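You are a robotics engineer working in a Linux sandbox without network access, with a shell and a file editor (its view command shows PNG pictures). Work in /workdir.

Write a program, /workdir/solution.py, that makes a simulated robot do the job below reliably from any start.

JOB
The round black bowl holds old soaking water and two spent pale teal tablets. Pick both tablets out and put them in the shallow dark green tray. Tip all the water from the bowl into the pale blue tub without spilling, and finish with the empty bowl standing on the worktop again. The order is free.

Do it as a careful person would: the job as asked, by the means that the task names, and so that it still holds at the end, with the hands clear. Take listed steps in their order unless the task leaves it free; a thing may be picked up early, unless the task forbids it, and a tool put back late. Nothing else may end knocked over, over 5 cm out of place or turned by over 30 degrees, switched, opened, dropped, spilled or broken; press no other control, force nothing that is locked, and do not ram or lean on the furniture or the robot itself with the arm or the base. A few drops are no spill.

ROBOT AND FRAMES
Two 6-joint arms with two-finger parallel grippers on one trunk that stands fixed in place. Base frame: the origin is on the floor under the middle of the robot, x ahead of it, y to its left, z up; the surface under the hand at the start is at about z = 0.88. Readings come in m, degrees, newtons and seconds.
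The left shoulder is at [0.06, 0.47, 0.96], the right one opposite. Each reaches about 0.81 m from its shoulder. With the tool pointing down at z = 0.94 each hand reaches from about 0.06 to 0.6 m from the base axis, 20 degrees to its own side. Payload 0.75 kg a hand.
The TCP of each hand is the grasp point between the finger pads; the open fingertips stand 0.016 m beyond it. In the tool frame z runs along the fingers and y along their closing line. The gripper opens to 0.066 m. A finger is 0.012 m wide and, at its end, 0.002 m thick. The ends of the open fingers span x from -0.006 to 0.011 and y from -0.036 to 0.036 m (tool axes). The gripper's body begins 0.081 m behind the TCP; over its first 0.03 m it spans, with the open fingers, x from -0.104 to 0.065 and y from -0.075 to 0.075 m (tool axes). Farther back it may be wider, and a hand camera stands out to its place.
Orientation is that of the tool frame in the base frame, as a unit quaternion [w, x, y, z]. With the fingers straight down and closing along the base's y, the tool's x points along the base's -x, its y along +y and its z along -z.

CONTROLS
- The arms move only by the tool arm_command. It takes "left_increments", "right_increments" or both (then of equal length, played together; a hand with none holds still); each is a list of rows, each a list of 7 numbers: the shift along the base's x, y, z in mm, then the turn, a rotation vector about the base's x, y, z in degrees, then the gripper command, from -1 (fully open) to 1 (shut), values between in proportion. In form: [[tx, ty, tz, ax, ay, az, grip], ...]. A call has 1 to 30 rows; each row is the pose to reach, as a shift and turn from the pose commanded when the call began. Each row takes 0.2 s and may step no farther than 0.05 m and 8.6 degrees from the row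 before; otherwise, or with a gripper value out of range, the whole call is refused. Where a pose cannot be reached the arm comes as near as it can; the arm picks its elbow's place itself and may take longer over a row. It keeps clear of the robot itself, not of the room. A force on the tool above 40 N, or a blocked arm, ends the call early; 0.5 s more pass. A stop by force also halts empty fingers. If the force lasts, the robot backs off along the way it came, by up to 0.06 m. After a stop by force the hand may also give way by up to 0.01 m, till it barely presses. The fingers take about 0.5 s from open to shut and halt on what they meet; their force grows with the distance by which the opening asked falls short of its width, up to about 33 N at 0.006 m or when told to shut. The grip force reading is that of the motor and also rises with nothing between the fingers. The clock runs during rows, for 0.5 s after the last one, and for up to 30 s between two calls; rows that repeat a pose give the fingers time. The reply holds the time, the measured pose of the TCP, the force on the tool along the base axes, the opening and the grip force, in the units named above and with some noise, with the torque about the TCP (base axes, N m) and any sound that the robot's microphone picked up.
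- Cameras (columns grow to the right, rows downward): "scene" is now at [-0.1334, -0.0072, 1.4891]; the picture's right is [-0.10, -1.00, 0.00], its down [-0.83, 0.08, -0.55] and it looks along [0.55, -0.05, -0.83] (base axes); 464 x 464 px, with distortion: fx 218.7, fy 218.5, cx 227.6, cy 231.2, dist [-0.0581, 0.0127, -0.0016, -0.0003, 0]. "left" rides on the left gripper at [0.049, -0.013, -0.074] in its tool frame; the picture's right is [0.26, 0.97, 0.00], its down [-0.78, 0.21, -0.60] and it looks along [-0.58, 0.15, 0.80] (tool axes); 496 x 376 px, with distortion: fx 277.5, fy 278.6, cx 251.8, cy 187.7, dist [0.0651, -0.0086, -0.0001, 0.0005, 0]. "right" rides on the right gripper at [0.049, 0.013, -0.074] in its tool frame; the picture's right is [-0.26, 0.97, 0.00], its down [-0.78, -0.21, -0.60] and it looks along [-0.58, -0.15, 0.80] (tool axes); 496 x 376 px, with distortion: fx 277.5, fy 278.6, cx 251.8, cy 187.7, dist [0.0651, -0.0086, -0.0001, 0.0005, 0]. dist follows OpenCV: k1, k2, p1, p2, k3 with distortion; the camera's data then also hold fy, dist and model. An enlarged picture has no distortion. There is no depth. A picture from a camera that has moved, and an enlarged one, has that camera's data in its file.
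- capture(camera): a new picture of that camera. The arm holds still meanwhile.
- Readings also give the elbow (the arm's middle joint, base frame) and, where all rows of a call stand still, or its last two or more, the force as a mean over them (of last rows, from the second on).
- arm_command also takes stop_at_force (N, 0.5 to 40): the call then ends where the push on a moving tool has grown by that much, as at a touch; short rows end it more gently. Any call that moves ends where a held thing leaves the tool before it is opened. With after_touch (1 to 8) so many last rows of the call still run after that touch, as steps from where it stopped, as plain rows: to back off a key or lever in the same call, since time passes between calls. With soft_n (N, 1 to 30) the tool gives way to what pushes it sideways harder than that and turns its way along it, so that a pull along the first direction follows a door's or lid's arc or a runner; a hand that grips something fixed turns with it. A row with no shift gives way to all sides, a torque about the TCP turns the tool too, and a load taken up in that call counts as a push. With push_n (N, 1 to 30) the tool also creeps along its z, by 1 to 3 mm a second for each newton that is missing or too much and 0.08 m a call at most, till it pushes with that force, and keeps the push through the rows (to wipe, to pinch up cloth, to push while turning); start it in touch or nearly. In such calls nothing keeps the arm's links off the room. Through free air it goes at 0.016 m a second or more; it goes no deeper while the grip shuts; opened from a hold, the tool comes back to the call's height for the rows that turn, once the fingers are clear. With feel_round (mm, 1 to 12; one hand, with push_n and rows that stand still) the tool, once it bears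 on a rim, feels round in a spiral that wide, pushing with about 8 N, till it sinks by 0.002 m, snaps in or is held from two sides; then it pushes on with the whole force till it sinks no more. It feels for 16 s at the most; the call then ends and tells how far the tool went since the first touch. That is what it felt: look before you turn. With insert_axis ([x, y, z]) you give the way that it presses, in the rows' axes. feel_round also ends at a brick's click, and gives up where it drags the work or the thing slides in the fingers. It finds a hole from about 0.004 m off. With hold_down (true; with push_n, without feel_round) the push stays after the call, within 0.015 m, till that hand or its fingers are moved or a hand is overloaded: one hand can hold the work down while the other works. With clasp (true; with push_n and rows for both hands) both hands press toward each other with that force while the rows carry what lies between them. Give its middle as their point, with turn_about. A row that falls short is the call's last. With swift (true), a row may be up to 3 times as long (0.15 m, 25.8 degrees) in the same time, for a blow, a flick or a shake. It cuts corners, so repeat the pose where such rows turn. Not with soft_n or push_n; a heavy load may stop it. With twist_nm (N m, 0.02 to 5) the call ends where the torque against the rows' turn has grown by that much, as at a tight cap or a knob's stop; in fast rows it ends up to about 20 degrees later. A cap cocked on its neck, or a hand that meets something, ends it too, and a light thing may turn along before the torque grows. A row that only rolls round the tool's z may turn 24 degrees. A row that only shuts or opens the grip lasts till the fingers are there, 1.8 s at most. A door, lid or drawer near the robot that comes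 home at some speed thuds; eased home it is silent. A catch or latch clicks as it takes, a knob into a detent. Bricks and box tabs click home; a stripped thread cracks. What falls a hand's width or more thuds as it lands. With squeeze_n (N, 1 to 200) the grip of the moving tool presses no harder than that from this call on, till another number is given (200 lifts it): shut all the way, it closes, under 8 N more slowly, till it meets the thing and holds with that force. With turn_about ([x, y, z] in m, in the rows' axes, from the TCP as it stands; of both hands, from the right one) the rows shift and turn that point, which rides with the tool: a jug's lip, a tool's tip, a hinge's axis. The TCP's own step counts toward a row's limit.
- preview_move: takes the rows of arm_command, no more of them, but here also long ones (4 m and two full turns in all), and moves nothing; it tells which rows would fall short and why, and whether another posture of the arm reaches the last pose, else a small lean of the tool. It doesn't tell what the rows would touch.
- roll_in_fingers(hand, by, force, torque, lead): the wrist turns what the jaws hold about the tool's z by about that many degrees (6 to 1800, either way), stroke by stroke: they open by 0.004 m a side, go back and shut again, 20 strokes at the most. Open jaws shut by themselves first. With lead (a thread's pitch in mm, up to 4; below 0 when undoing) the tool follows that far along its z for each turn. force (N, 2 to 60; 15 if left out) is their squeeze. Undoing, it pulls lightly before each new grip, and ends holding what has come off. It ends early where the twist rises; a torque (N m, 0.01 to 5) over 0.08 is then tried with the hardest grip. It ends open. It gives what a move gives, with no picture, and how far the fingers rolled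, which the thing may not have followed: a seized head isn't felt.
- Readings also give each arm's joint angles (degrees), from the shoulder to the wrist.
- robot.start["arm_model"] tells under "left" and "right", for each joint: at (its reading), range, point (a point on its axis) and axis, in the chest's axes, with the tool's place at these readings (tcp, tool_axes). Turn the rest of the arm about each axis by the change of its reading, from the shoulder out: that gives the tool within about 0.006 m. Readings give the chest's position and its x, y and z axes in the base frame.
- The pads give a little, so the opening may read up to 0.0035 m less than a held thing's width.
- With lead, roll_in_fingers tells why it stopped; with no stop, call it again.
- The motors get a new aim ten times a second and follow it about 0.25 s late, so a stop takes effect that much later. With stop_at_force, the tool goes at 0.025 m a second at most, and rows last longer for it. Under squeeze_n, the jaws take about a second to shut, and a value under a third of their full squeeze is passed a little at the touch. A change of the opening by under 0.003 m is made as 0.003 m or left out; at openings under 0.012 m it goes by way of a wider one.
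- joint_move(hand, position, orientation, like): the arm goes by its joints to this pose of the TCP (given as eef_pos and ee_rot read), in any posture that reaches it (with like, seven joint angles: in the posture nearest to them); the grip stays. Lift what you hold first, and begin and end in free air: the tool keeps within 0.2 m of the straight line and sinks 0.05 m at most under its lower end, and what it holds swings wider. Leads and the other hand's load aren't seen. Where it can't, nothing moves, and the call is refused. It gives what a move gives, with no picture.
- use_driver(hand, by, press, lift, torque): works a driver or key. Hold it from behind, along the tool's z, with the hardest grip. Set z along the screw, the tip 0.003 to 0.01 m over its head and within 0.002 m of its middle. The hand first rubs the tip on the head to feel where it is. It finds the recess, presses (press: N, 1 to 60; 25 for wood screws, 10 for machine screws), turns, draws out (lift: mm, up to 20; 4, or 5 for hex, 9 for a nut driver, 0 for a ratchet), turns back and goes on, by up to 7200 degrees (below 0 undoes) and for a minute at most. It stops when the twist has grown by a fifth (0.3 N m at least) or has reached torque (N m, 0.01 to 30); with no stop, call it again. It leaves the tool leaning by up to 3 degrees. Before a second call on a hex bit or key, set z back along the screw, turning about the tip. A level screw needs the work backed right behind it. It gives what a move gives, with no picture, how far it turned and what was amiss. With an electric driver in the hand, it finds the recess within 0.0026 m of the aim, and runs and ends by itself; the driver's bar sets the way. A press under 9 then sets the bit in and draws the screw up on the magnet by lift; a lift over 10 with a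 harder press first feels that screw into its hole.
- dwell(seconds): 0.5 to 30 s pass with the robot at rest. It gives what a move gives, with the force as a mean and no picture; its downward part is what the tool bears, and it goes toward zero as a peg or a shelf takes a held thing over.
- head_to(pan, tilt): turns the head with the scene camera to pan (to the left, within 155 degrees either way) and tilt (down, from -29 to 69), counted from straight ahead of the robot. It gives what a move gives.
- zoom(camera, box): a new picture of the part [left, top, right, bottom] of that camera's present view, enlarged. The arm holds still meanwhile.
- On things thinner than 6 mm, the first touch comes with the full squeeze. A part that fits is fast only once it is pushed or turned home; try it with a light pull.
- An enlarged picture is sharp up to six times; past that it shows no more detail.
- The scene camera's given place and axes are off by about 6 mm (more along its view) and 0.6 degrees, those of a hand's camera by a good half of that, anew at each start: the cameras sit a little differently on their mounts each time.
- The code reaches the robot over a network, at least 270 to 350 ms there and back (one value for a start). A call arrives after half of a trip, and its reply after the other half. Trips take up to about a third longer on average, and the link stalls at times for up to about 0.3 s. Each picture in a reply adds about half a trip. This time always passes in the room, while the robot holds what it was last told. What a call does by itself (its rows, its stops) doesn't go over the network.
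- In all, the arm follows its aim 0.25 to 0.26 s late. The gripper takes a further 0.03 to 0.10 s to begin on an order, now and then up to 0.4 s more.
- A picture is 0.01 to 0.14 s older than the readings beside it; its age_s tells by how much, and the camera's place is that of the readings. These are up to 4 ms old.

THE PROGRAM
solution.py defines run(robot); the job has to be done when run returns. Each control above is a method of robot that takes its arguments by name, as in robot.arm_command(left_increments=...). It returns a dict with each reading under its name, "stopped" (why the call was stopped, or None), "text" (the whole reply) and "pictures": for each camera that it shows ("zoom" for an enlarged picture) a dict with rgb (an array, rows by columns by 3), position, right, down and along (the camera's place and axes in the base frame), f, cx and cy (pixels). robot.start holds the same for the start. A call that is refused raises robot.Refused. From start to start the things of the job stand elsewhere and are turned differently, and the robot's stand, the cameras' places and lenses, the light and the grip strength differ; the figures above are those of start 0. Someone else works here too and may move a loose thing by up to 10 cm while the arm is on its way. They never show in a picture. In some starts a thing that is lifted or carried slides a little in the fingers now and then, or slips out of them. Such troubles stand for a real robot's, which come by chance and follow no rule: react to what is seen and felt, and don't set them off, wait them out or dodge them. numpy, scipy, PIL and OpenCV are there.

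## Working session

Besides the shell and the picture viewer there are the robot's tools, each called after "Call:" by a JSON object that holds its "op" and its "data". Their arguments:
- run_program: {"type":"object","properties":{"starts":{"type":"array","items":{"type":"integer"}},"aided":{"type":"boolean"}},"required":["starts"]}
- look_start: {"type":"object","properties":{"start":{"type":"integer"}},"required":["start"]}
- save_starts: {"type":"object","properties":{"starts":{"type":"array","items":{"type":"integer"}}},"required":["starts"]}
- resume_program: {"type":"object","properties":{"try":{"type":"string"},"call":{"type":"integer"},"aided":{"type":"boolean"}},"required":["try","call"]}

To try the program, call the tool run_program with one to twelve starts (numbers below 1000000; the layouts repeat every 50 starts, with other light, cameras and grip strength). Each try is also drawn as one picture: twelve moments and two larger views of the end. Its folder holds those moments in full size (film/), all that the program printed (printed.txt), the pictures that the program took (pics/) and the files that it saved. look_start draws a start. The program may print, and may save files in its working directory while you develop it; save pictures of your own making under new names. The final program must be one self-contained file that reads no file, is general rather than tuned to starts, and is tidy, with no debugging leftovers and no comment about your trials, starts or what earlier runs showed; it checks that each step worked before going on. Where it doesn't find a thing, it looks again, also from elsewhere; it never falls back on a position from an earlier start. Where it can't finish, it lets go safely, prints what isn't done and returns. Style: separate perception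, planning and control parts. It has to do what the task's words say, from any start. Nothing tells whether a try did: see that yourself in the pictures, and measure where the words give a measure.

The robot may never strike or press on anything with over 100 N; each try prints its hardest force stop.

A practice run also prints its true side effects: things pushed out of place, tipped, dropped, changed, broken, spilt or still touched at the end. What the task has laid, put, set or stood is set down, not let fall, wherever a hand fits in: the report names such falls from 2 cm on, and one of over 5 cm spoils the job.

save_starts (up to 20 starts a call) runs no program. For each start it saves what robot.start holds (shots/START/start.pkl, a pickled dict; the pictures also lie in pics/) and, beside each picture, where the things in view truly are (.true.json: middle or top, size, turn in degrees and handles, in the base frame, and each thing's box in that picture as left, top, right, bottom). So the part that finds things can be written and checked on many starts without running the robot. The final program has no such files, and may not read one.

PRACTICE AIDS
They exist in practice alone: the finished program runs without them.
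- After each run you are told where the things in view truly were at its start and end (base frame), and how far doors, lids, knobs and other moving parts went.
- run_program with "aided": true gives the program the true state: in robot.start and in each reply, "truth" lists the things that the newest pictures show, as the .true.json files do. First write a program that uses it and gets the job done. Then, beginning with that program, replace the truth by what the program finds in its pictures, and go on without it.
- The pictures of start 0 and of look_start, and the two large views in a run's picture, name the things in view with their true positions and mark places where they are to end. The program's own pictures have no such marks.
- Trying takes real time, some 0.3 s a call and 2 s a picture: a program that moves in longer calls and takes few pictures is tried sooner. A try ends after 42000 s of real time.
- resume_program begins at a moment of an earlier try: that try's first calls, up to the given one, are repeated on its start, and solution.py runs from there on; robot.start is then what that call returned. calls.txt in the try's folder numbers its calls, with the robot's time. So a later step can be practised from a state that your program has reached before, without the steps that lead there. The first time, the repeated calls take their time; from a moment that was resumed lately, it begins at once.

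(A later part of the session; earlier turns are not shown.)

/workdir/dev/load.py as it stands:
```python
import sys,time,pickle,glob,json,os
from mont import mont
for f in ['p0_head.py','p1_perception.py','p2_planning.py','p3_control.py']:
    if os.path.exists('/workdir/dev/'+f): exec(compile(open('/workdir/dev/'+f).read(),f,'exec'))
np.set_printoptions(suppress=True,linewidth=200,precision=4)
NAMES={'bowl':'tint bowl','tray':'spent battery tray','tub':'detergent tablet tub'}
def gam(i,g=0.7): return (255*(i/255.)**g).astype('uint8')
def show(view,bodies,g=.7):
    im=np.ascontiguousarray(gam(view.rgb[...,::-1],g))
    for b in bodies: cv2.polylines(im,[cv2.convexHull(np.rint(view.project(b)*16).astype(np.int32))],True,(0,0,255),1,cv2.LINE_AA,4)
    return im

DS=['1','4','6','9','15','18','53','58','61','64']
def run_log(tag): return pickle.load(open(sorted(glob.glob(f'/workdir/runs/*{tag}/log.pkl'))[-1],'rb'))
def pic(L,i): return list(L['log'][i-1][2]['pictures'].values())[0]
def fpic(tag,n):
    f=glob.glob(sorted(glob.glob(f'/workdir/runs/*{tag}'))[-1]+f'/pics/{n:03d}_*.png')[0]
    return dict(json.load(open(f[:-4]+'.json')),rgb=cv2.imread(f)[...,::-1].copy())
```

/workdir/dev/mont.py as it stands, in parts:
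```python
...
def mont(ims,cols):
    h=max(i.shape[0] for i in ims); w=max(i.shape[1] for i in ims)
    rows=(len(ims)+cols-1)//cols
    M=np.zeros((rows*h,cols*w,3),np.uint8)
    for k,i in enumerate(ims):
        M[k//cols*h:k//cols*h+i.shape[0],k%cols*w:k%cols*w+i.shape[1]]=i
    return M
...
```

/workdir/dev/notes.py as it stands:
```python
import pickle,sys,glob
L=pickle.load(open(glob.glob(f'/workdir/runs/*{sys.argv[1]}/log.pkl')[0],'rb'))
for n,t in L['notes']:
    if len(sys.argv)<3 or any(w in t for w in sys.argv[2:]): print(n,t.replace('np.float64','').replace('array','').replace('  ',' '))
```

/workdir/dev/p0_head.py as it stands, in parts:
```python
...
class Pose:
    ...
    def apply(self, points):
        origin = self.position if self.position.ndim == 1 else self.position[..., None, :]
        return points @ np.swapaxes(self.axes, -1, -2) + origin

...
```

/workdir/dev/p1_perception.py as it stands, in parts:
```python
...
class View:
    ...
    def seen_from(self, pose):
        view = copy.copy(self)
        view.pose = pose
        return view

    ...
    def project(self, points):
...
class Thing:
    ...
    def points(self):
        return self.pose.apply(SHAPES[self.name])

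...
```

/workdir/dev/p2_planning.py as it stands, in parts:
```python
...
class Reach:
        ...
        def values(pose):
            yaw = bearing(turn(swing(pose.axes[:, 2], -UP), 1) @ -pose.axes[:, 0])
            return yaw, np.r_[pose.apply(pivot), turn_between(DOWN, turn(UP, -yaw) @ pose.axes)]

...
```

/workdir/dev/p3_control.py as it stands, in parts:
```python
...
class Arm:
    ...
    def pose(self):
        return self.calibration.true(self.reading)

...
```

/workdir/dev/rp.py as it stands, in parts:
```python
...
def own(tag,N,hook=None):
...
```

Call:
{"op": "run_program", "data": {"starts": [110,56,122], "aided": true}}

```text
start 110: the program ran to its end; ended at 388 s after 223 calls; force stops 0; side effects: none; picture: runs/039_start110/film.png
truly, at the start (base frame, m): cleaning tablet middle [0.371, 0.111, 0.888], turned 163.0 degrees; spent battery tray middle [0.561, 0.107, 0.895], turned -112.0 degrees; cleaning tablet middle [0.401, 0.101, 0.888], turned 163.0 degrees; tint bowl middle [0.386, 0.106, 0.91], turned 163.0 degrees; detergent tablet tub middle [0.457, -0.15, 0.897], turned -141.0 degrees; brush cup middle [0.448, -0.53, 0.928], turned 0.0 degrees; powder brush middle [0.42, -0.65, 0.888], turned 0.0 degrees; powder brush middle [0.42, -0.685, 0.888], turned 0.0 degrees; comb middle [0.583, -0.45, 0.883], turned -90.0 degrees; press-on nail holder middle [0.578, 0.28, 0.894], turned -90.0 degrees
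truly, at the end (base frame, m): cleaning tablet middle [0.537, 0.13, 0.887], turned 159.0 degrees; spent battery tray middle [0.561, 0.107, 0.895], turned -112.0 degrees; cleaning tablet middle [0.559, 0.1, 0.887], turned 132.0 degrees; tint bowl middle [0.38, 0.1, 0.91], turned 162.0 degrees; detergent tablet tub middle [0.457, -0.15, 0.897], turned -141.0 degrees; brush cup middle [0.448, -0.53, 0.928], turned 0.0 degrees; powder brush middle [0.42, -0.65, 0.888], turned 0.0 degrees; powder brush middle [0.42, -0.685, 0.888], turned 0.0 degrees; nail lamp start button middle [0.593, 0.415, 0.968], slid to -0.0 (shut 0.0, open 0.003); comb middle [0.583, -0.45, 0.883], turned -90.0 degrees; nail polish cap middle [0.596, 0.615, 0.936], turned -63.0 degrees; nail lamp middle [0.623, 0.46, 0.922], turned -90.0 degrees; nail polish bottle middle [0.596, 0.615, 0.905], turned -63.0 degrees; nail polish cap middle [0.608, 0.66, 0.936], turned -72.0 degrees; press-on nail holder middle [0.578, 0.28, 0.894], turned -90.0 degrees; nail polish cap middle [0.596, 0.705, 0.936], turned -81.0 degrees
truly, parts that move: nail lamp start button slides from 0 (shut) to 3 (open) mm: -0 at the start, -0 to -0 on the way, -0 at the end; heated hair brush switch slides from 0 (shut) to 13 (open) mm: -0 at the start, -0 to -0 on the way, -0 at the end; powder compact lid turns from 0 (shut) to 125 (open) degrees: -0 at the start, -0 to -0 on the way, -0 at the end; make-up mirror switch slides from 0 (shut) to 13 (open) mm: 0 at the start, 0 to 0 on the way, 0 at the end; brush washer start button slides from 0 (shut) to 3 (open) mm: -0 at the start, -0 to -0 on the way, -0 at the end; make-up mirror head turns from 0 (shut) to 30 (open) degrees: 0 at the start, 0 to 0 on the way, 0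 at the end; felt bit turns from 0 (shut) to 360 (open) degrees: -0 at the start, -0 to -0 on the way, -0 at the end; nail buffer switch slides from 0 (shut) to 13 (open) mm: 0 at the start, 0 to 0 on the way, 0 at the end
Done.

start 56: the program ran to its end; ended at 450 s after 261 calls; force stops 0; side effects: none; picture: runs/039_start56/film.png
truly, at the start (base frame, m): cleaning tablet middle [0.365, -0.023, 0.888], turned 20.0 degrees; spent battery tray middle [0.436, 0.137, 0.895], turned -145.0 degrees; cleaning tablet middle [0.335, -0.035, 0.888], turned 20.0 degrees; tint bowl middle [0.35, -0.029, 0.91], turned 20.0 degrees; detergent tablet tub middle [0.455, -0.208, 0.897], turned -174.0 degrees; nail polish cap middle [0.596, 0.515, 0.936], turned -63.0 degrees; nail polish cap middle [0.608, 0.56, 0.936], turned -72.0 degrees; nail polish cap middle [0.596, 0.605, 0.936], turned -81.0 degrees; nail polish bottle middle [0.596, 0.515, 0.905], turned -63.0 degrees; heated hair brush middle [0.598, -0.28, 0.901], turned -90.0 degrees; clip tray middle [0.418, 0.75, 0.892], turned -90.0 degrees; hair clip jaw middle [0.414, 0.755, 0.888], turned to -0.0 degrees (shut 0.0, open 20.0); nail polish bottle middle [0.608, 0.56, 0.905], turned -72.0 degrees; hair clip middle [0.423, 0.758, 0.89], turned -85.0 degrees; nail polish bottle middle [0.596, 0.605, 0.905], turned -81.0 degrees; nail polish cap middle [0.608, 0.65, 0.936], turned -90.0 degrees
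truly, at the end (base frame, m): cleaning tablet middle [0.445, 0.136, 0.887], turned 26.0 degrees; spent battery tray middle [0.436, 0.137, 0.895], turned -145.0 degrees; cleaning tablet middle [0.412, 0.12, 0.887], turned 14.0 degrees; tint bowl middle [0.35, -0.01, 0.91], turned 10.0 degrees; detergent tablet tub middle [0.455, -0.208, 0.897], turned -174.0 degrees; brush cup middle [0.448, -0.63, 0.928], turned 0.0 degrees; nail polish cap middle [0.596, 0.515, 0.936], turned -63.0 degrees; heated hair brush switch middle [0.598, -0.371, 0.916], slid to -0.0 (shut 0.0, open 0.013); nail polish cap middle [0.608, 0.56, 0.936], turned -72.0 degrees; nail polish cap middle [0.596, 0.605, 0.936], turned -81.0 degrees; nail polish bottle middle [0.596, 0.515, 0.905], turned -63.0 degrees; comb middle [0.583, -0.55, 0.883], turned -90.0 degrees; clip tray middle [0.418, 0.75, 0.892], turned -90.0 degrees; hair clip jaw middle [0.414, 0.755, 0.888], turned to -0.0 degrees (shut 0.0, open 20.0); powder brush middle [0.42, -0.75, 0.888], turned 0.0 degrees; nail polish bottle middle [0.608, 0.56, 0.905], turned -72.0 degrees
truly, parts that move: hair clip jaw turns from 0 (shut) to 20 (open) degrees: -0 at the start, -0 to -0 on the way, -0 at the end; heated hair brush switch slides from 0 (shut) to 13 (open) mm: -0 at the start, -0 to -0 on the way, -0 at the end; nail lamp start button slides from 0 (shut) to 3 (open) mm: -0 at the start, -0 to -0 on the way, -0 at the end; felt bit turns from 0 (shut) to 360 (open) degrees: -0 at the start, -0 to -0 on the way, -0 at the end; powder compact lid turns from 0 (shut) to 125 (open) degrees: -0 at the start, -0 to -0 on the way, -0 at the end; wax warmer dial turns from 0 (shut) to 240 (open) degrees: 0 at the start, 0 to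 0 on the way, 0 at the end; make-up mirror switch slides from 0 (shut) to 13 (open) mm: 0 at the start, 0 to 0 on the way, 0 at the end; make-up mirror head turns from 0 (shut) to 30 (open) degrees: 0 at the start, 0 to 0 on the way, 0 at the end
Done.

start 122: the program ran to its end; ended at 395 s after 242 calls; force stops 0; side effects: spilled 24 ml or g; something was spilt; picture: runs/039_start122/film.png
truly, at the start (base frame, m): cleaning tablet middle [0.407, -0.01, 0.888], turned -93.0 degrees; spent battery tray middle [0.58, 0.095, 0.895], turned -101.0 degrees; cleaning tablet middle [0.409, 0.022, 0.888], turned -93.0 degrees; tint bowl middle [0.408, 0.006, 0.91], turned -93.0 degrees; detergent tablet tub middle [0.398, -0.169, 0.897], turned -13.0 degrees; heated hair brush middle [0.598, -0.18, 0.901], turned -90.0 degrees; press-on nail holder middle [0.578, 0.28, 0.894], turned -90.0 degrees; heat mat middle [0.598, -0.18, 0.881], turned -90.0 degrees; heated hair brush switch middle [0.598, -0.271, 0.916], slid to -0.0 (shut 0.0, open 0.013)
truly, at the end (base frame, m): cleaning tablet middle [0.576, 0.09, 0.887], turned -26.0 degrees; spent battery tray middle [0.584, 0.097, 0.895], turned -100.0 degrees; cleaning tablet middle [0.372, -0.462, 0.888], turned -147.0 degrees; tint bowl middle [0.396, -0.463, 0.91], turned 163.0 degrees; detergent tablet tub middle [0.398, -0.169, 0.897], turned -13.0 degrees; brush cup middle [0.447, -0.532, 0.928], turned 2.0 degrees; powder brush middle [0.42, -0.65, 0.888], turned 0.0 degrees; powder brush middle [0.42, -0.685, 0.888], turned 0.0 degrees; comb middle [0.583, -0.45, 0.883], turned -90.0 degrees; nail polish cap middle [0.596, 0.615, 0.936], turned -63.0 degrees; nail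 lamp middle [0.623, 0.46, 0.922], turned -90.0 degrees
truly, parts that move: heated hair brush switch slides from 0 (shut) to 13 (open) mm: -0 at the start, -0 to -0 on the way, -0 at the end; nail lamp start button slides from 0 (shut) to 3 (open) mm: -0 at the start, -0 to -0 on the way, -0 at the end; powder compact lid turns from 0 (shut) to 125 (open) degrees: -0 at the start, -0 to -0 on the way, -0 at the end; make-up mirror switch slides from 0 (shut) to 13 (open) mm: 0 at the start, 0 to 0 on the way, 0 at the end; brush washer start button slides from 0 (shut) to 3 (open) mm: -0 at the start, -0 to -0 on the way, -0 at the end; felt bit turns from 0 (shut) to 360 (open) degrees: -0 at the start, -0 to -0 on the way, -0 at the end; make-up mirror head turns from 0 (shut) to 30 (open) degrees: 0 at the start, 0 to 0 on the way, 0 at the end; scrub disc turns from 0 (shut) to 360 (open) degrees: -0 at the start, -0 to -0 on the way, -0 at the end
Setback: the fingers did not get down to the tablet
Setback: the fingers did not get down to the tablet
Setback: the fingers did not get down to the tablet
Setback: the fingers did not get down to the tablet
Setback: the fingers did not get down to the tablet
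Setback: the fingers did not get down to the tablet
Not done: putting both tablets in the tray; emptying the bowl into the tub; standing the empty bowl on the worktop
```

View /workdir/runs/039_start122/film.png

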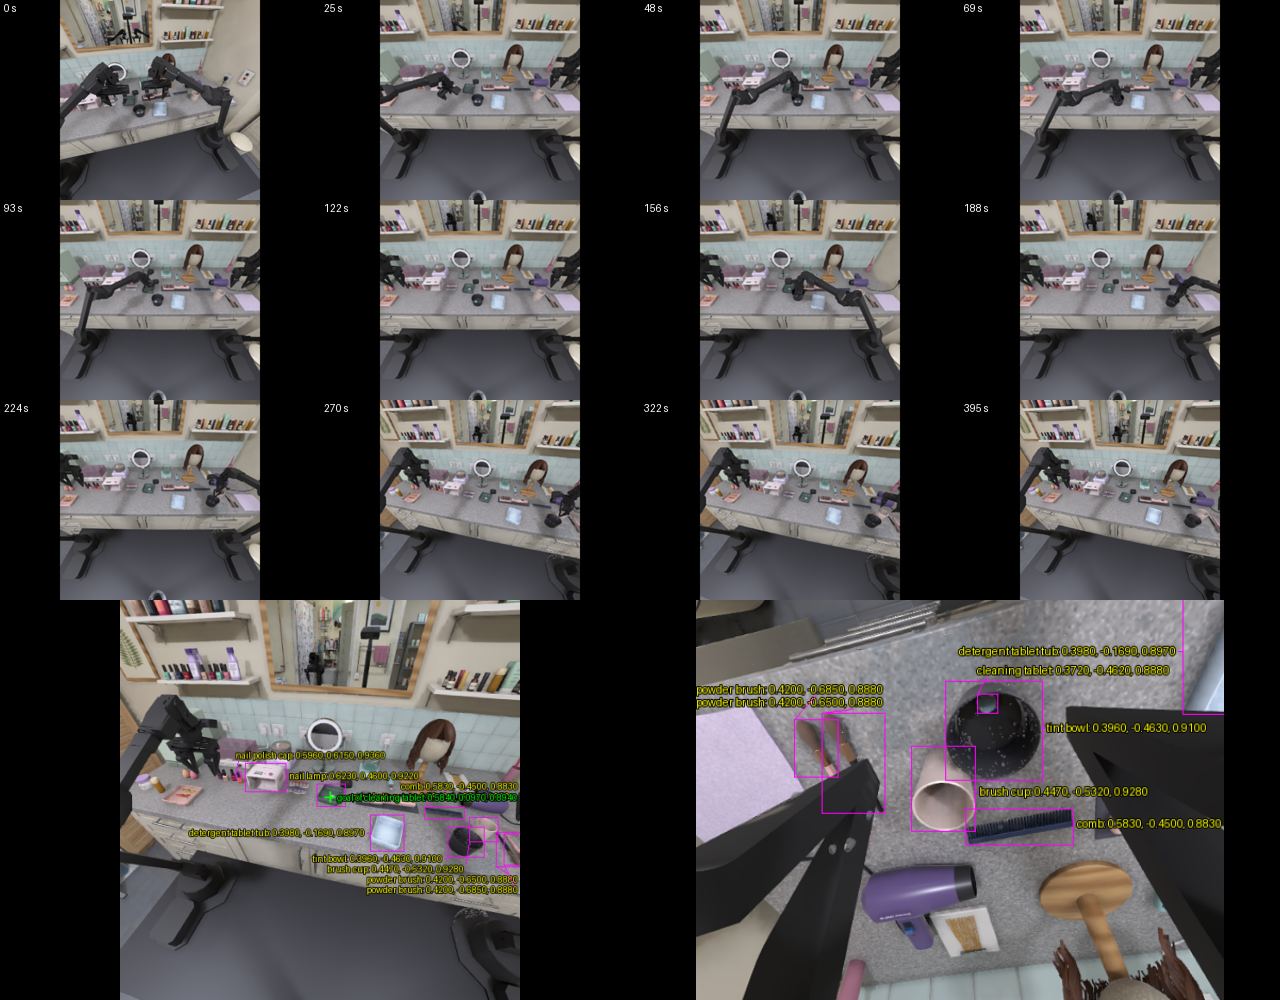

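```bash
cd /workdir/dev; python3 notes.py 039_start122 | grep -v "^.*locate\|look " | cut -c1-150 | sed -n 1,100p; python3 tr.py 039_start122
```

```text
4 find_vessel bowl bowl(0.4206 0.0053 y-0 s1.00)
5 range_error [-0.0001 0.0005 0.0165]
6 find_vessel bowl bowl(0.4187 0.0041 y-0 s0.98)
6 find_vessel tray tray(0.5934 0.0921 y79 s1.00)
6 find_vessel tub tub(0.4073 -0.1701 y166 s0.99)
9 survey None
10 find_tablets []
15 find_vessel bowl bowl(0.4195 0.0052 y-0 s0.98)
15 find_tablets [tablet(0.4184 -0.0109 y0 s1.00) tablet(0.4198 0.0204 y-0 s1.00)]
15 find_tablets []
15 find_tablets []
15 find_tablets []
18 find_vessel bowl bowl(0.4188 0.0072 y-0 s0.77)
18 find_tablets [tablet(0.4177 -0.0081 y-0 s1.00) tablet(0.4195 0.0225 y-0 s1.00)]
19 set_gap left 0.032 -> 0.032
21 find_vessel bowl bowl(0.4190 0.0071 y-0 s0.76)
21 find_tablets [tablet(0.4181 -0.0086 y-0 s1.00) tablet(0.4200 0.0224 y0 s1.00)]
37 lower left miss [ 0.7 -1.4 3.6] F 11.8 P[ 0.4181 -0.0087 0.9015] yaw-94 lean14 margin 0.0199
38 set_gap left 0.0 -> 0.0226
40 pick_tablet True
55 find_vessel tray tray(0.5972 0.0945 y79 s0.49)
55 find_tablets []
63 lower left miss [-1.6 0.9 -1.8] F -1.8 P[0.5878 0.0877 0.9058] yaw-30 lean30 margin 0.0355
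64 set_gap left 0.035 -> 0.0352
69 find_vessel tray tray(0.5973 0.0939 y80 s1.00)
69 find_tablets [tablet(0.5901 0.0854 y0 s0.95)]
69 place_tablet None
74 find_vessel bowl bowl(0.4192 0.0021 y-0 s0.89)
74 find_tablets [tablet(0.4191 0.0182 y-0 s1.00)]
75 set_gap right 0.032 -> 0.032
77 find_vessel bowl bowl(0.4191 0.0010 y-0 s0.73)
77 find_tablets [tablet(0.4195 0.0178 y0 s1.00)]
88 lower right miss [0.4 1. 5. ] F 10.4 P[0.4195 0.0174 0.9014] yaw90 lean16 margin 0.0105
90 pick_tablet TROUBLE the fingers did not get down to the tablet
90 move_tablets TROUBLE the fingers did not get down to the tablet
95 find_vessel bowl bowl(0.4067 -0.4649 y0 s1.00)
96 range_error [0.002 0.0002 0.0034]
97 find_vessel bowl None
97 find_vessel bowl bowl(0.4067 -0.4649 y0 s1.00)
97 find_vessel tray tray(0.5962 0.0919 y79 s0.99)
97 find_vessel tub tub(0.4068 -0.1712 y166 s0.99)
100 survey None
101 find_tablets [tablet(0.5873 0.0841 y0 s1.00)]
103 find_vessel bowl bowl(0.4055 -0.4670 y-0 s0.92)
103 find_tablets [tablet(0.4145 -0.4573 y0 s0.79)]
103 find_tablets []
103 find_tablets []
103 find_tablets []
105 find_vessel bowl bowl(0.4048 -0.4685 y-0 s0.95)
105 find_tablets [tablet(0.4137 -0.4580 y0 s1.00)]
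106 set_gap right 0.032 -> 0.032
108 find_vessel bowl bowl(0.4044 -0.4686 y0 s0.77)
108 find_tablets [tablet(0.4117 -0.4585 y-0 s0.64)]
119 lower right miss [-0. -0.5 7.2] F 11.9 P[ 0.4121 -0.458  0.9014] yaw50 lean12 margin 0.0626
121 pick_tablet TROUBLE the fingers did not get down to the tablet
121 move_tablets TROUBLE the fingers did not get down to the tablet
125 find_vessel bowl bowl(0.4065 -0.4653 y0 s1.00)
126 range_error [-0.0002 -0.   -0.0003]
127 find_vessel bowl None
127 find_vessel bowl bowl(0.4065 -0.4653 y0 s1.00)
127 find_vessel tray tray(0.5961 0.0922 y79 s1.00)
127 find_vessel tub tub(0.4068 -0.1711 y166 s0.99)
130 survey None
131 find_tablets [tablet(0.5874 0.0843 y0 s1.00)]
133 find_vessel bowl bowl(0.4059 -0.4666 y-0 s0.81)
133 find_tablets [tablet(0.4146 -0.4563 y-0 s0.95)]
133 find_tablets []
133 find_tablets []
133 find_tablets []
135 find_vessel bowl bowl(0.4046 -0.4693 y-0 s0.89)
135 find_tablets [tablet(0.4136 -0.4582 y0 s0.98)]
136 set_gap right 0.032 -> 0.032
138 find_vessel bowl bowl(0.4041 -0.4688 y-0 s0.72)
138 find_tablets [tablet(0.4117 -0.4586 y0 s0.57)]
150 lower right miss [ 0.4 -1.8 7.7] F 14.7 P[ 0.4121 -0.4582 0.9014] yaw50 lean12 margin 0.0625
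152 pick_tablet TROUBLE the fingers did not get down to the tablet
152 move_tablets TROUBLE the fingers did not get down to the tablet
156 find_vessel bowl bowl(0.4051 -0.4604 y0 s1.00)
157 range_error [-0.0003 -0.0001 -0.0004]
158 find_vessel bowl None
158 find_vessel bowl bowl(0.4051 -0.4604 y0 s1.00)
158 find_vessel tray tray(0.5983 0.0965 y79 s1.00)
158 find_vessel tub tub(0.4074 -0.1670 y166 s0.99)
161 survey None
162 find_tablets [tablet(0.5896 0.0885 y-0 s1.00)]
164 find_vessel bowl bowl(0.4051 -0.4616 y-0 s0.85)
164 find_tablets [tablet(0.4124 -0.4495 y0 s1.00)]
164 find_tablets []
164 find_tablets []
164 find_tablets []
166 find_vessel bowl bowl(0.4036 -0.4640 y-0 s0.95)
166 find_tablets [tablet(0.4108 -0.4520 y-0 s1.00)]
167 set_gap right 0.032 -> 0.032
169 find_vessel bowl bowl(0.4033 -0.4628 y-0 s0.69)
169 find_tablets [tablet(0.4108 -0.4498 y-0 s0.87)]
180 lower right miss [ 1.6 -0.9 5.7] F 14.2 P[ 0.4111 -0.4493 0.9014] yaw60 lean12 margin 0.0664
182 pick_tablet TROUBLE the fingers did not get down to the tablet
182 move_tablets TROUBLE the fingers did not get down to the tablet
186 find_vessel bowl bowl(0.4052 -0.4597 y0 s1.00)
187 range_error [-0. -0. -0.]
1 arm_ tab(407 -10 888) tab(409 22 888) tray(580 95 895) bowl(408 6 910) tub(398 -169 897) | 37 arm_ tab(408 -12 888) tab(410 20 888) bowl(409 4 910) | 38 arm_ bowl(410 2 910) | 39 arm_ tab(407 -10 935 t1) tab(408 23 888) bowl(408 6 910) | 40 arm_ tab(409 -14 948 t1) | 41 arm_ tab(414 -12 949 t1) | 42 arm_ tab(428 -2 945 t1) | 43 arm_ tab(443 5 955 t3) | 44 arm_ tab(457 14 955 t4) | 45 arm_ tab(471 21 955 t6) | 46 arm_ tab(483 30 954 t7) | 47 arm_ tab(493 32 953 t9) | 48 arm_ tab(498 36 937 t9) | 49 arm_ tab(511 46 916 t9) | 50 arm_ tab(525 53 914 t1) tray(584 97 895) | 51 arm_ tab(541 61 919 t2) | 52 arm_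 tab(554 69 924 t3) | 53 arm_ tab(567 77 927 t4) | 54 arm_ tab(580 86 934 t6) | 57 arm_ tab(579 88 928 t5) | 58 arm_ tab(580 89 923 t5) | 59 arm_ tab(579 90 918 t5) | 60 arm_ tab(579 90 909 t5) | 61 arm_ tab(579 89 902 t5) | 62 arm_ tab(578 89 898 t5) | 63 arm_ tab(576 90 889 t4) | 64 arm_ tab(576 90 887) | 89 arm_ tab(399 13 922 t3) bowl(400 -2 944 t3) | 90 arm_ tab(404 18 963 t1) bowl(404 2 984 t1) | 91 arm_ tab(401 15 977 t1) bowl(400 -2 998 t1) | 92 arm_ tab(317 -350 1130 t12) bowl(304 -353 1154 t12) | 93 arm_ tab(404 -440 916 t6) bowl(397 -464 910) | 94 head tab(412 -485 923 t143) | 95 capt tab(394 -457 891 t176) | 96 zoom tab(384 -444 897 t98) | 97 zoom tab(388 -440 893 t155) | 98 zoom tab(405 -438 906 t138) | 99 zoom tab(412 -442 905 t13) | 100 zoom tab(406 -436 911 t9) | 101 zoom tab(404 -454 889 t180) | 151 arm_ tab(403 -451 888 t180) | 181 arm_ tab(384 -440 892 t9) | 182 arm_ tab(369 -464 889) | 212 arm_ tab(372 -462 888) | 
```

```bash
cd /workdir/dev; cat calls.py | head -20; python3 notes.py 039_start122 "look right" | cut -c1-200 | head -8; python3 calls.py 039_start122 77 93 right | cut -c1-170; python3 calls.py 039_start122 108 120 right | cut -c1-170; python3 calls.py 038_start22 78 91 right | cut -c1-170
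```

```text
# calls.py RUN lo hi hand : per-call rows, readings, truth of held things
from load import *
L=run_log(sys.argv[1]); h=sys.argv[4]; last=read_pose(L["start"],h)
for i,(n,k,o) in enumerate(L['log']):
    if h+'_eef_pos' not in o: 
        if int(sys.argv[2])<=i+1<=int(sys.argv[3]): print(i+1,n)
        continue
    p=read_pose(o,h)
    if int(sys.argv[2])<=i+1<=int(sys.argv[3]):
        rows=np.array(k.get(h+'_increments',np.zeros((1,7))))
        near=[t for t in o['truth'] if t['name'] in('cleaning tablet','tint bowl') and np.linalg.norm(np.array(t['centre'])-p.position)<.085]
        T=' '.join('%s%s t%.0f'%(t['name'][-4:],(np.array(t['centre'])*1000).round().astype(int),t['tilt']) for t in near)
        print(i+1,'t%.1f'%o['clock'],len(rows),'cmd',rows[-1,:6].round().astype(int),'miss',((p.position-last.position)*1000-rows[-1,:3]).round().astype(int),'at',(p.position*1000).round().astype(int),'gap %.1f'%(o[h+'_finger_gap']*1000),'F',np.round(o[h+'_force']).astype(int),T,(o['stopped'] or '')[:50],o.get('sound',''))
    last=p
72 look right [ 9.1 2.8 -1.4 0.5 -2.2 -3.9] off [-0.5 0.2 -0.3 -0.2 -2.  3.4 0.  1.5 -0.3] rest [ 0.  0.1 -0.1 0. -0. -0. ] mount [-1.8 -1.6 -0.2] 0.6348
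74 look right [ 8.3 1.3 3.9 1.3 -0.5 -3.8] off [-0.3 -0.2 -0.2 -0.2 -1.6 3.5 2.2 0.1 -1.2] rest [-0.2 -1.2 1. -0.1 0.  0.1] mount [-1.8 -1.6 -0.2] 0.6348
77 look right [ 8.9 -0.5 3.9 1.3 -0.4 -3.8] off [-0.3 -0.2 -0.3 -0.1 -1.5 3.4 1.9 -0.6 -1.4] rest [-0. -2.1 0.6 -0.  0.1 0.1] mount [-1.8 -1.6 -0.2] 0.6348
103 look right [ 8.3 0.1 1.4 -1. -2.2 -4.1] off [-0.2 -0.4 -0.2 -0.2 -1.4 3.7 3.2 -0.2 -1.9] rest [ 0.2 1.8 1.1 -0.2 -0.2 -0.3] mount [-1.8 -1.6 -0.2] 0.6348
105 look right [ 7.6 -3.  4. -0.4 -2. -4. ] off [-0.3 -0.1 -0.7 -0.2 -1.2 3.6 1.4 0. -1.6] rest [-0.4 -0.3 2.  0. -0.1 -0.1] mount [-1.8 -1.6 -0.2] 0.6348
108 look right [ 8. -4.9 3.  0.1 -1.6 -4.5] off [-0.4 -0. -0.7 -0.1 -1.4 3.5 0.7 -0. -1. ] rest [-0.7 -0.9 0.1 0.2 -0.2 -0.3] mount [-1.8 -1.6 -0.2] 0.6348
133 look right [ 9. -0.8 -0.2 -0.9 -2.3 -4.2] off [-0.4 -0.1 -0.6 -0.1 -1.4 3.7 1.3 -0. -1.4] rest [ 0.6 1.6 -1.1 -0.1 -0.2 -0.3] mount [-1.8 -1.6 -0.2] 0.6348
135 look right [ 8.1 -4.1 3.5 -0.3 -2. -4. ] off [-0.4 -0. -0.7 -0.1 -1.4 3.6 0.7 -0. -1.1] rest [-0.5 -1.3 1.4 0.1 0.  0. ] mount [-1.8 -1.6 -0.2] 0.6348
77 capture
78 t138.9 2 cmd [ 0  3 -8  0  0  0] miss [0 0 0] at [411  -1 964] gap 32.0 F [1 0 5] blet[408  23 888] t0 bowl[408   6 910] t0  
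79 t140.2 2 cmd [ 0  2 -8  0  0  0] miss [0 1 1] at [410   2 957] gap 32.0 F [4 2 6] blet[408  23 888] t0 bowl[408   6 910] t0  
80 t141.5 2 cmd [ 0  1 -8  0  0  0] miss [ 0 -1 -1] at [410   2 948] gap 32.0 F [3 2 6] blet[408  23 888] t0 bowl[408   6 910] t0  
81 t142.8 2 cmd [ 0  3 -8  0  0  0] miss [0 0 1] at [410   6 941] gap 32.0 F [3 3 7] blet[408  23 888] t0 bowl[408   6 910] t0  
82 t144.0 2 cmd [ 0  2 -8  0  0  0] miss [-1  0 -3] at [410   8 930] gap 32.0 F [5 5 8] blet[408  23 888] t0 bowl[408   6 910] t0  
83 t145.2 2 cmd [ 1  3 -8  0  0  0] miss [ 1 -1  2] at [411   9 924] gap 32.0 F [-2 -3  4] blet[408  23 888] t0 bowl[408   6 910] t0  
84 t146.5 2 cmd [-1  3 -8  0  0  0] miss [1 0 1] at [411  12 917] gap 32.0 F [3 3 6] blet[408  23 888] t0 bowl[408   6 910] t0  
85 t147.7 2 cmd [-1  2 -8  0  0  0] miss [0 0 0] at [410  14 909] gap 32.0 F [4 4 6] blet[408  23 888] t0 bowl[408   6 910] t0  
86 t148.9 2 cmd [ 0  1 -5  0  0  0] miss [ 0 -1  0] at [410  15 904] gap 31.8 F [-18 -22  -1] blet[408  23 888] t0 bowl[408   6 910] t0  
87 t150.2 2 cmd [ 0  2 -3  1  0  0] miss [0 1 2] at [410  17 903] gap 31.9 F [-1 -3  5] blet[408  23 888] t0 bowl[408   6 910] t0  
88 t151.5 2 cmd [ 0  0 -3  0  0  0] miss [0 2 3] at [411  19 902] gap 31.3 F [ 6  7 10] blet[408  23 888] t0 bowl[408   7 910] t0  
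89 t153.7 7 cmd [-6 -8 71  0  0  0] miss [ -2  -2 -38] at [402   9 936] gap 31.1 F [  0   0 -11] blet[399  13 922] t3 bowl[400  -2 944] t3  
90 t155.6 5 cmd [ 2  2 38  3 -2  0] miss [2 2 3] at [407  13 976] gap 31.1 F [ -2  -2 -11] blet[404  18 963] t1 bowl[404   2 984] t1  
91 t157.1 3 cmd [-5 -6 12  0  0  0] miss [2 2 2] at [403   9 990] gap 31.1 F [16 18 -1] blet[401  15 977] t1 bowl[400  -2 998] t1  
92 t162.2 21 cmd [ -85 -361  128  -12    8  -70] miss [ 0  1 25] at [ 319 -351 1144] gap 31.9 F [7 4 0] blet[ 317 -350 1130] t12 bowl[ 304 -353 1154] t12  
93 t164.3 6 cmd [ -26 -114   15    2    5  -21] miss [ 1 -2 -1] at [ 294 -468 1158] gap 66.0 F [ 2  0 -8]   
108 capture
109 t187.1 2 cmd [ 3  2 -8  0  0  0] miss [ 0 -1  6] at [ 395 -465  967] gap 32.0 F [ 6 -2  5] blet[ 404 -454  889] t180 bowl[ 397 -465  910] t0  
110 t188.3 2 cmd [ 0  2 -8  0  1  0] miss [0 0 3] at [ 396 -463  961] gap 32.0 F [ 0 -1  5] blet[ 404 -454  889] t180 bowl[ 397 -465  910] t0  
111 t189.6 2 cmd [ 1  1 -8  0  0  0] miss [0 0 1] at [ 397 -462  954] gap 32.0 F [ 2 -1  7] blet[ 404 -454  889] t180 bowl[ 397 -465  910] t0  
112 t190.8 2 cmd [ 0  1 -8  0  0  0] miss [0 0 0] at [ 398 -461  946] gap 32.0 F [ 1 -2  6] blet[ 404 -454  889] t180 bowl[ 397 -465  910] t0  
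113 t192.0 2 cmd [ 1  1 -8  0  0  0] miss [-1  0  0] at [ 398 -460  938] gap 32.0 F [2 0 7] blet[ 404 -454  889] t180 bowl[ 397 -465  910] t0  
114 t193.3 2 cmd [ 2  2 -8  0  0  0] miss [1 0 0] at [ 400 -458  930] gap 32.0 F [ 2 -1  6] blet[ 404 -454  889] t180 bowl[ 397 -465  910] t0  
115 t194.5 2 cmd [ 0  1 -8  0  0  0] miss [-1  0  0] at [ 400 -457  922] gap 32.0 F [ 2 -1  6] blet[ 404 -454  889] t180 bowl[ 397 -465  910] t0  
116 t195.8 2 cmd [ 2  2 -8  0  0  0] miss [ 0 -1 -1] at [ 402 -456  913] gap 32.0 F [ 2 -1  7] blet[ 404 -454  889] t180 bowl[ 397 -465  910] t0  
117 t197.1 2 cmd [ 1  2 -6  0  0  0] miss [0 0 0] at [ 402 -454  907] gap 32.0 F [ 1 -1  7] blet[ 404 -454  889] t180 bowl[ 397 -465  910] t0  
118 t198.4 2 cmd [ 1  0 -3  0  0  0] miss [0 0 2] at [ 403 -454  906] gap 32.0 F [-5  0  9] blet[ 404 -454  889] t180 bowl[ 397 -465  910] t0  
119 t199.6 2 cmd [ 0  0 -3  0  0  0] miss [1 0 3] at [ 403 -454  906] gap 32.0 F [-7  0 12] blet[ 404 -454  889] t180 bowl[ 397 -465  910] t0  
120 t201.9 7 cmd [ 1  0 68  0  0  0] miss [ -3   1 -19] at [ 401 -453  955] gap 32.0 F [  1  -1 -10] blet[ 404 -454  889] t180 bowl[ 397 -465  910] t0  Traceback (most recent call last):
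  File "/workdir/dev/calls.py", line 11, in <module>
    near=[t for t in o['truth'] if t['name'] in('cleaning tablet','tint bowl') and np.linalg.norm(np.array(t['centre'])-p.position)<.085]
                     ~^^^^^^^^^
KeyError: 'truth'
```

```bash
cd /workdir/dev; cat > t74.py <<'EOF'
from load import *
import re
for d in sorted(glob.glob('/workdir/runs/0*_start*')):
    tag=os.path.basename(d)
    if int(tag[:3]) not in (17,25,29,31,33,38,39): continue
    N=run_log(tag)['notes']; o=[]
    for k,(n,t) in enumerate(N):
        if t.startswith('pick_tablet') and 'False' not in t:
            s=[s for m,s in N[:k] if s.startswith('lower')][-1]; h=s.split()[1]
            lk=[s for m,s in N[:k] if s.startswith('look '+h)][-1]; mt=re.findall(r'mount \[(.*?)\] (.*)',lk)[0]
            z=re.findall(r'miss \[(.*?)\]',s)[0].split()[2]
            o.append('%s%s z%s mz%s(%s)'%(h[0],s.split()[-3][4:],z,mt[0].split()[2],mt[1][1:4]))
    print(tag[:3],tag[9:],' | '.join(o))
EOF
python3 t74.py
```

```text
017 1 l-8 z0. mz3.(.64) | l14 z1. mz3.(.64)
017 16 l16 z2.5 mz6.(.66) | l-8 z-0.7 mz6.(.66)
017 2 l-10 z0.5 mz1.(.63) | l14 z1.4 mz1.(.63)
017 3 l-10 z0.1 mz1.3(.63) | l16 z0.9 mz1.3(.63)
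017 4 l-8 z-1.2 mz2.8(.63) | l14 z0.4 mz2.8(.63)
017 7 l-9 z1. mz0.4(.63) | l-8 z-2.1 mz0.4(.63)
025 10 l14 z0.9 mz-4.8(.62) | l-8 z-0.2 mz-4.8(.62)
025 4 l-8 z-1.2 mz2.7(.64) | l13 z0.8 mz2.7(.64)
025 5 l13 z0.7 mz-5.1(.63) | l-8 z0.4 mz-5.1(.63)
025 6 r14 z0.5 mz0.2(.64) | r-4 z-0.8 mz0.2(.64)
025 8 l14 z-0.7 mz-4.1(.62) | l-10 z-1.2 mz-4.1(.62)
025 9 l15 z1.3 mz-2.3(.63) | l-8 z0.2 mz-2.3(.63) | l-4 z-0.2 mz-2.3(.63)
029 11 l-8 z-0.9 mz3.9(.64) | l14 z0.3 mz3.9(.64)
029 12 l14 z1.6 mz-0.5(.64) | l-10 z0.4 mz-0.5(.64)
029 13 l-8 z-1.6 mz3.9(.64) | l14 z-0.4 mz3.9(.64)
029 14 l14 z2.1 mz6.6(.64) | l-0 z0.3 mz6.6(.64) | l-8 z-0.5 mz6.6(.64)
029 54 l-10 z2.6 mz4.9(.65) | l14 z2.4 mz4.9(.65)
029 60 l14 z1.4 mz-6.2(.63) | l-10 z0.2 mz-6.2(.63)
031 15 l-9 z0.2 mz2.(.62) | l14 z1. mz2.(.62)
031 17 l-8 z1.5 mz4.(.64) | l14 z2.1 mz4.(.64)
031 18 l13 z-0.3 mz3.7(.61) | l-10 z-0.9 mz3.7(.61)
031 19 l-10 z1.2 mz-1.(.62) | l-8 z0.7 mz-1.(.62)
031 50 l-8 z0.6 mz-5.2(.60) | l14 z1.4 mz-5.(.64) | l-8 z0.2 mz-5.(.64)
031 60 l14 z1.1 mz-6.2(.63) | l-10 z0.2 mz-6.2(.63)
033 15 l-9 z-0.3 mz2.(.62) | l13 z0.8 mz2.(.62)
033 18 l-9 z-1.3 mz3.7(.61) | l13 z-0.1 mz3.6(.63) | l-0 z0.3 mz3.6(.63)
033 51 l-8 z-0.1 mz-5.4(.64) | l14 z0.9 mz-5.4(.64)
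033 52 l-8 z-0.1 mz-2.1(.63) | l14 z1.3 mz-2.1(.63)
033 53 l-10 z-1.5 mz2.8(.63) | l4 z0.3 mz2.8(.63) | l14 z-0.7 mz2.8(.63)
033 66 l13 z0.5 mz-1.2(.64) | l-8 z0.2 mz-1.2(.64)
038 22 l16 z1.1 mz-6.(.63) | r16 z1.6 mz1.(.64) | r-0 z0. mz1.(.64) | l24 z1.8 mz-6.(.63)
038 72 l16 z1.4 mz2.6(.63) | r16 z2.4 mz3.1(.64) | r-0 z0.2 mz3.1(.64) | l-0 z-1.8 mz2.6(.63)
039 110 l14 z1.3 mz4.4(.63) | l-8 z-0.1 mz4.4(.63)
039 122 l14 z3.6 mz-0.6(.64) | r16 z5. mz-0.2(.63) | r12 z7.2 mz-0.2(.63) | r12 z7.7 mz-0.2(.63) | r12 z5.7 mz-0.2(.63) | r23 z25.2 mz-0.2(.63) | r-14 z7.5 mz-0.2(.63)
039 56 l14 z1. mz0.1(.63) | r-4 z0.3 mz-3.1(.63) | l-24 z3.2 mz0.1(.63)
```

```bash
cd /workdir/dev; cat rp.py; cat replay.py | head -40
```

```text
# rp.py: replay a run with the CURRENT perception on hooks; own(tag,n) replays with the run's own code
import sys,pickle,glob,numpy as np,io,contextlib,types
def own(tag,N,hook=None):
    d=sorted(glob.glob(f'/workdir/runs/*{tag}'))[-1]; L=pickle.load(open(d+'/log.pkl','rb'))
    m=types.ModuleType('old'); sys.modules['old']=m; G=m.__dict__
    exec(compile(open(d+'/solution.py').read(),'old','exec'),G)
    class End(BaseException): pass
    class R:
        class Refused(Exception): pass
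        start=L['start']; i=0
        def __getattr__(s,n):
            def f(**k):
                if s.i>=min(N,len(L['log'])) or L['log'][s.i][0]!=n: raise End
                s.i+=1; return L['log'][s.i-1][2]
            return f
    G['LOG']=G['Logged'](R()); J=G['Job'](G['LOG']); G['J']=J
    if hook: hook(G)
    try:
        with contextlib.redirect_stdout(io.StringIO()): J.do()
    except End: pass
    return J,G,L
# replays a logged run offline as far as the calls agree in name; use for debugging perception/planning
import sys,pickle,glob,traceback
from load import *
exec(compile(open('/workdir/dev/dev_log.py').read(),'dev_log.py','exec'))
class End(BaseException): pass
class R:
    replay=True
    class Refused(Exception): pass
    def __init__(s,L,n): s.start=L['start']; s.log=L['log'][:n]; s.i=0
    def __getattr__(s,n):
        def f(**k):
            if s.i>=len(s.log) or s.log[s.i][0]!=n: raise End(s.i,n,k)
            s.i+=1; return s.log[s.i-1][2]
        return f
def replay(tag,n=None):
    global JOB,LOG
    LOG=Logged(R(run_log(tag),n)); JOB=Job(LOG)
    try: JOB.do()
    except End as e: print('replay ended',str(e.args)[:200])
    return JOB,LOG
if __name__=='__main__':
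    replay(sys.argv[1],int(sys.argv[2]) if len(sys.argv)>2 else None)
    for n,t in LOG.notes[-12:]: print(n,t)
```

```bash
cd /workdir/dev; cat > t75.py <<'EOF'
from rp import *; from mont import mont; import cv2
ims=[]
def hook(G):
    f=G['Job'].sight_tablet
    def w(s,arm,t,slack):
        r=f(s,arm,t,slack); n=len(G['LOG'].log)
        if n in WANT:
            v=G['View'](list(G['LOG'].log[-1][2]['pictures'].values())[0]).seen_from(arm.pose@arm.mount)
            im=cv2.resize((255*(v.rgb[...,::-1]/255)**.5).astype('uint8'),None,fx=2,fy=2,interpolation=cv2.INTER_CUBIC)
            B=[arm.pose.apply(G['finger_points'](arm.gap,sd,(0,.035))) for sd in (-1,1)]+[r.points,s.scene.vessels['bowl'].points[-48:]]
            for b in B: cv2.polylines(im,[cv2.convexHull(np.rint((v.project(b)*2+.5)*16).astype(np.int32))],True,(0,0,255),1,cv2.LINE_AA,4)
            ims.append(im[120:640,120:860])
        return r
    G['Job'].sight_tablet=w
WANT=(21,77,108); own('039_start122',110,hook)
WANT=(76,); own('038_start22',80,hook)
cv2.imwrite('v.png',mont(ims,2))
EOF
python3 t75.py
```

```text
(no output)
```

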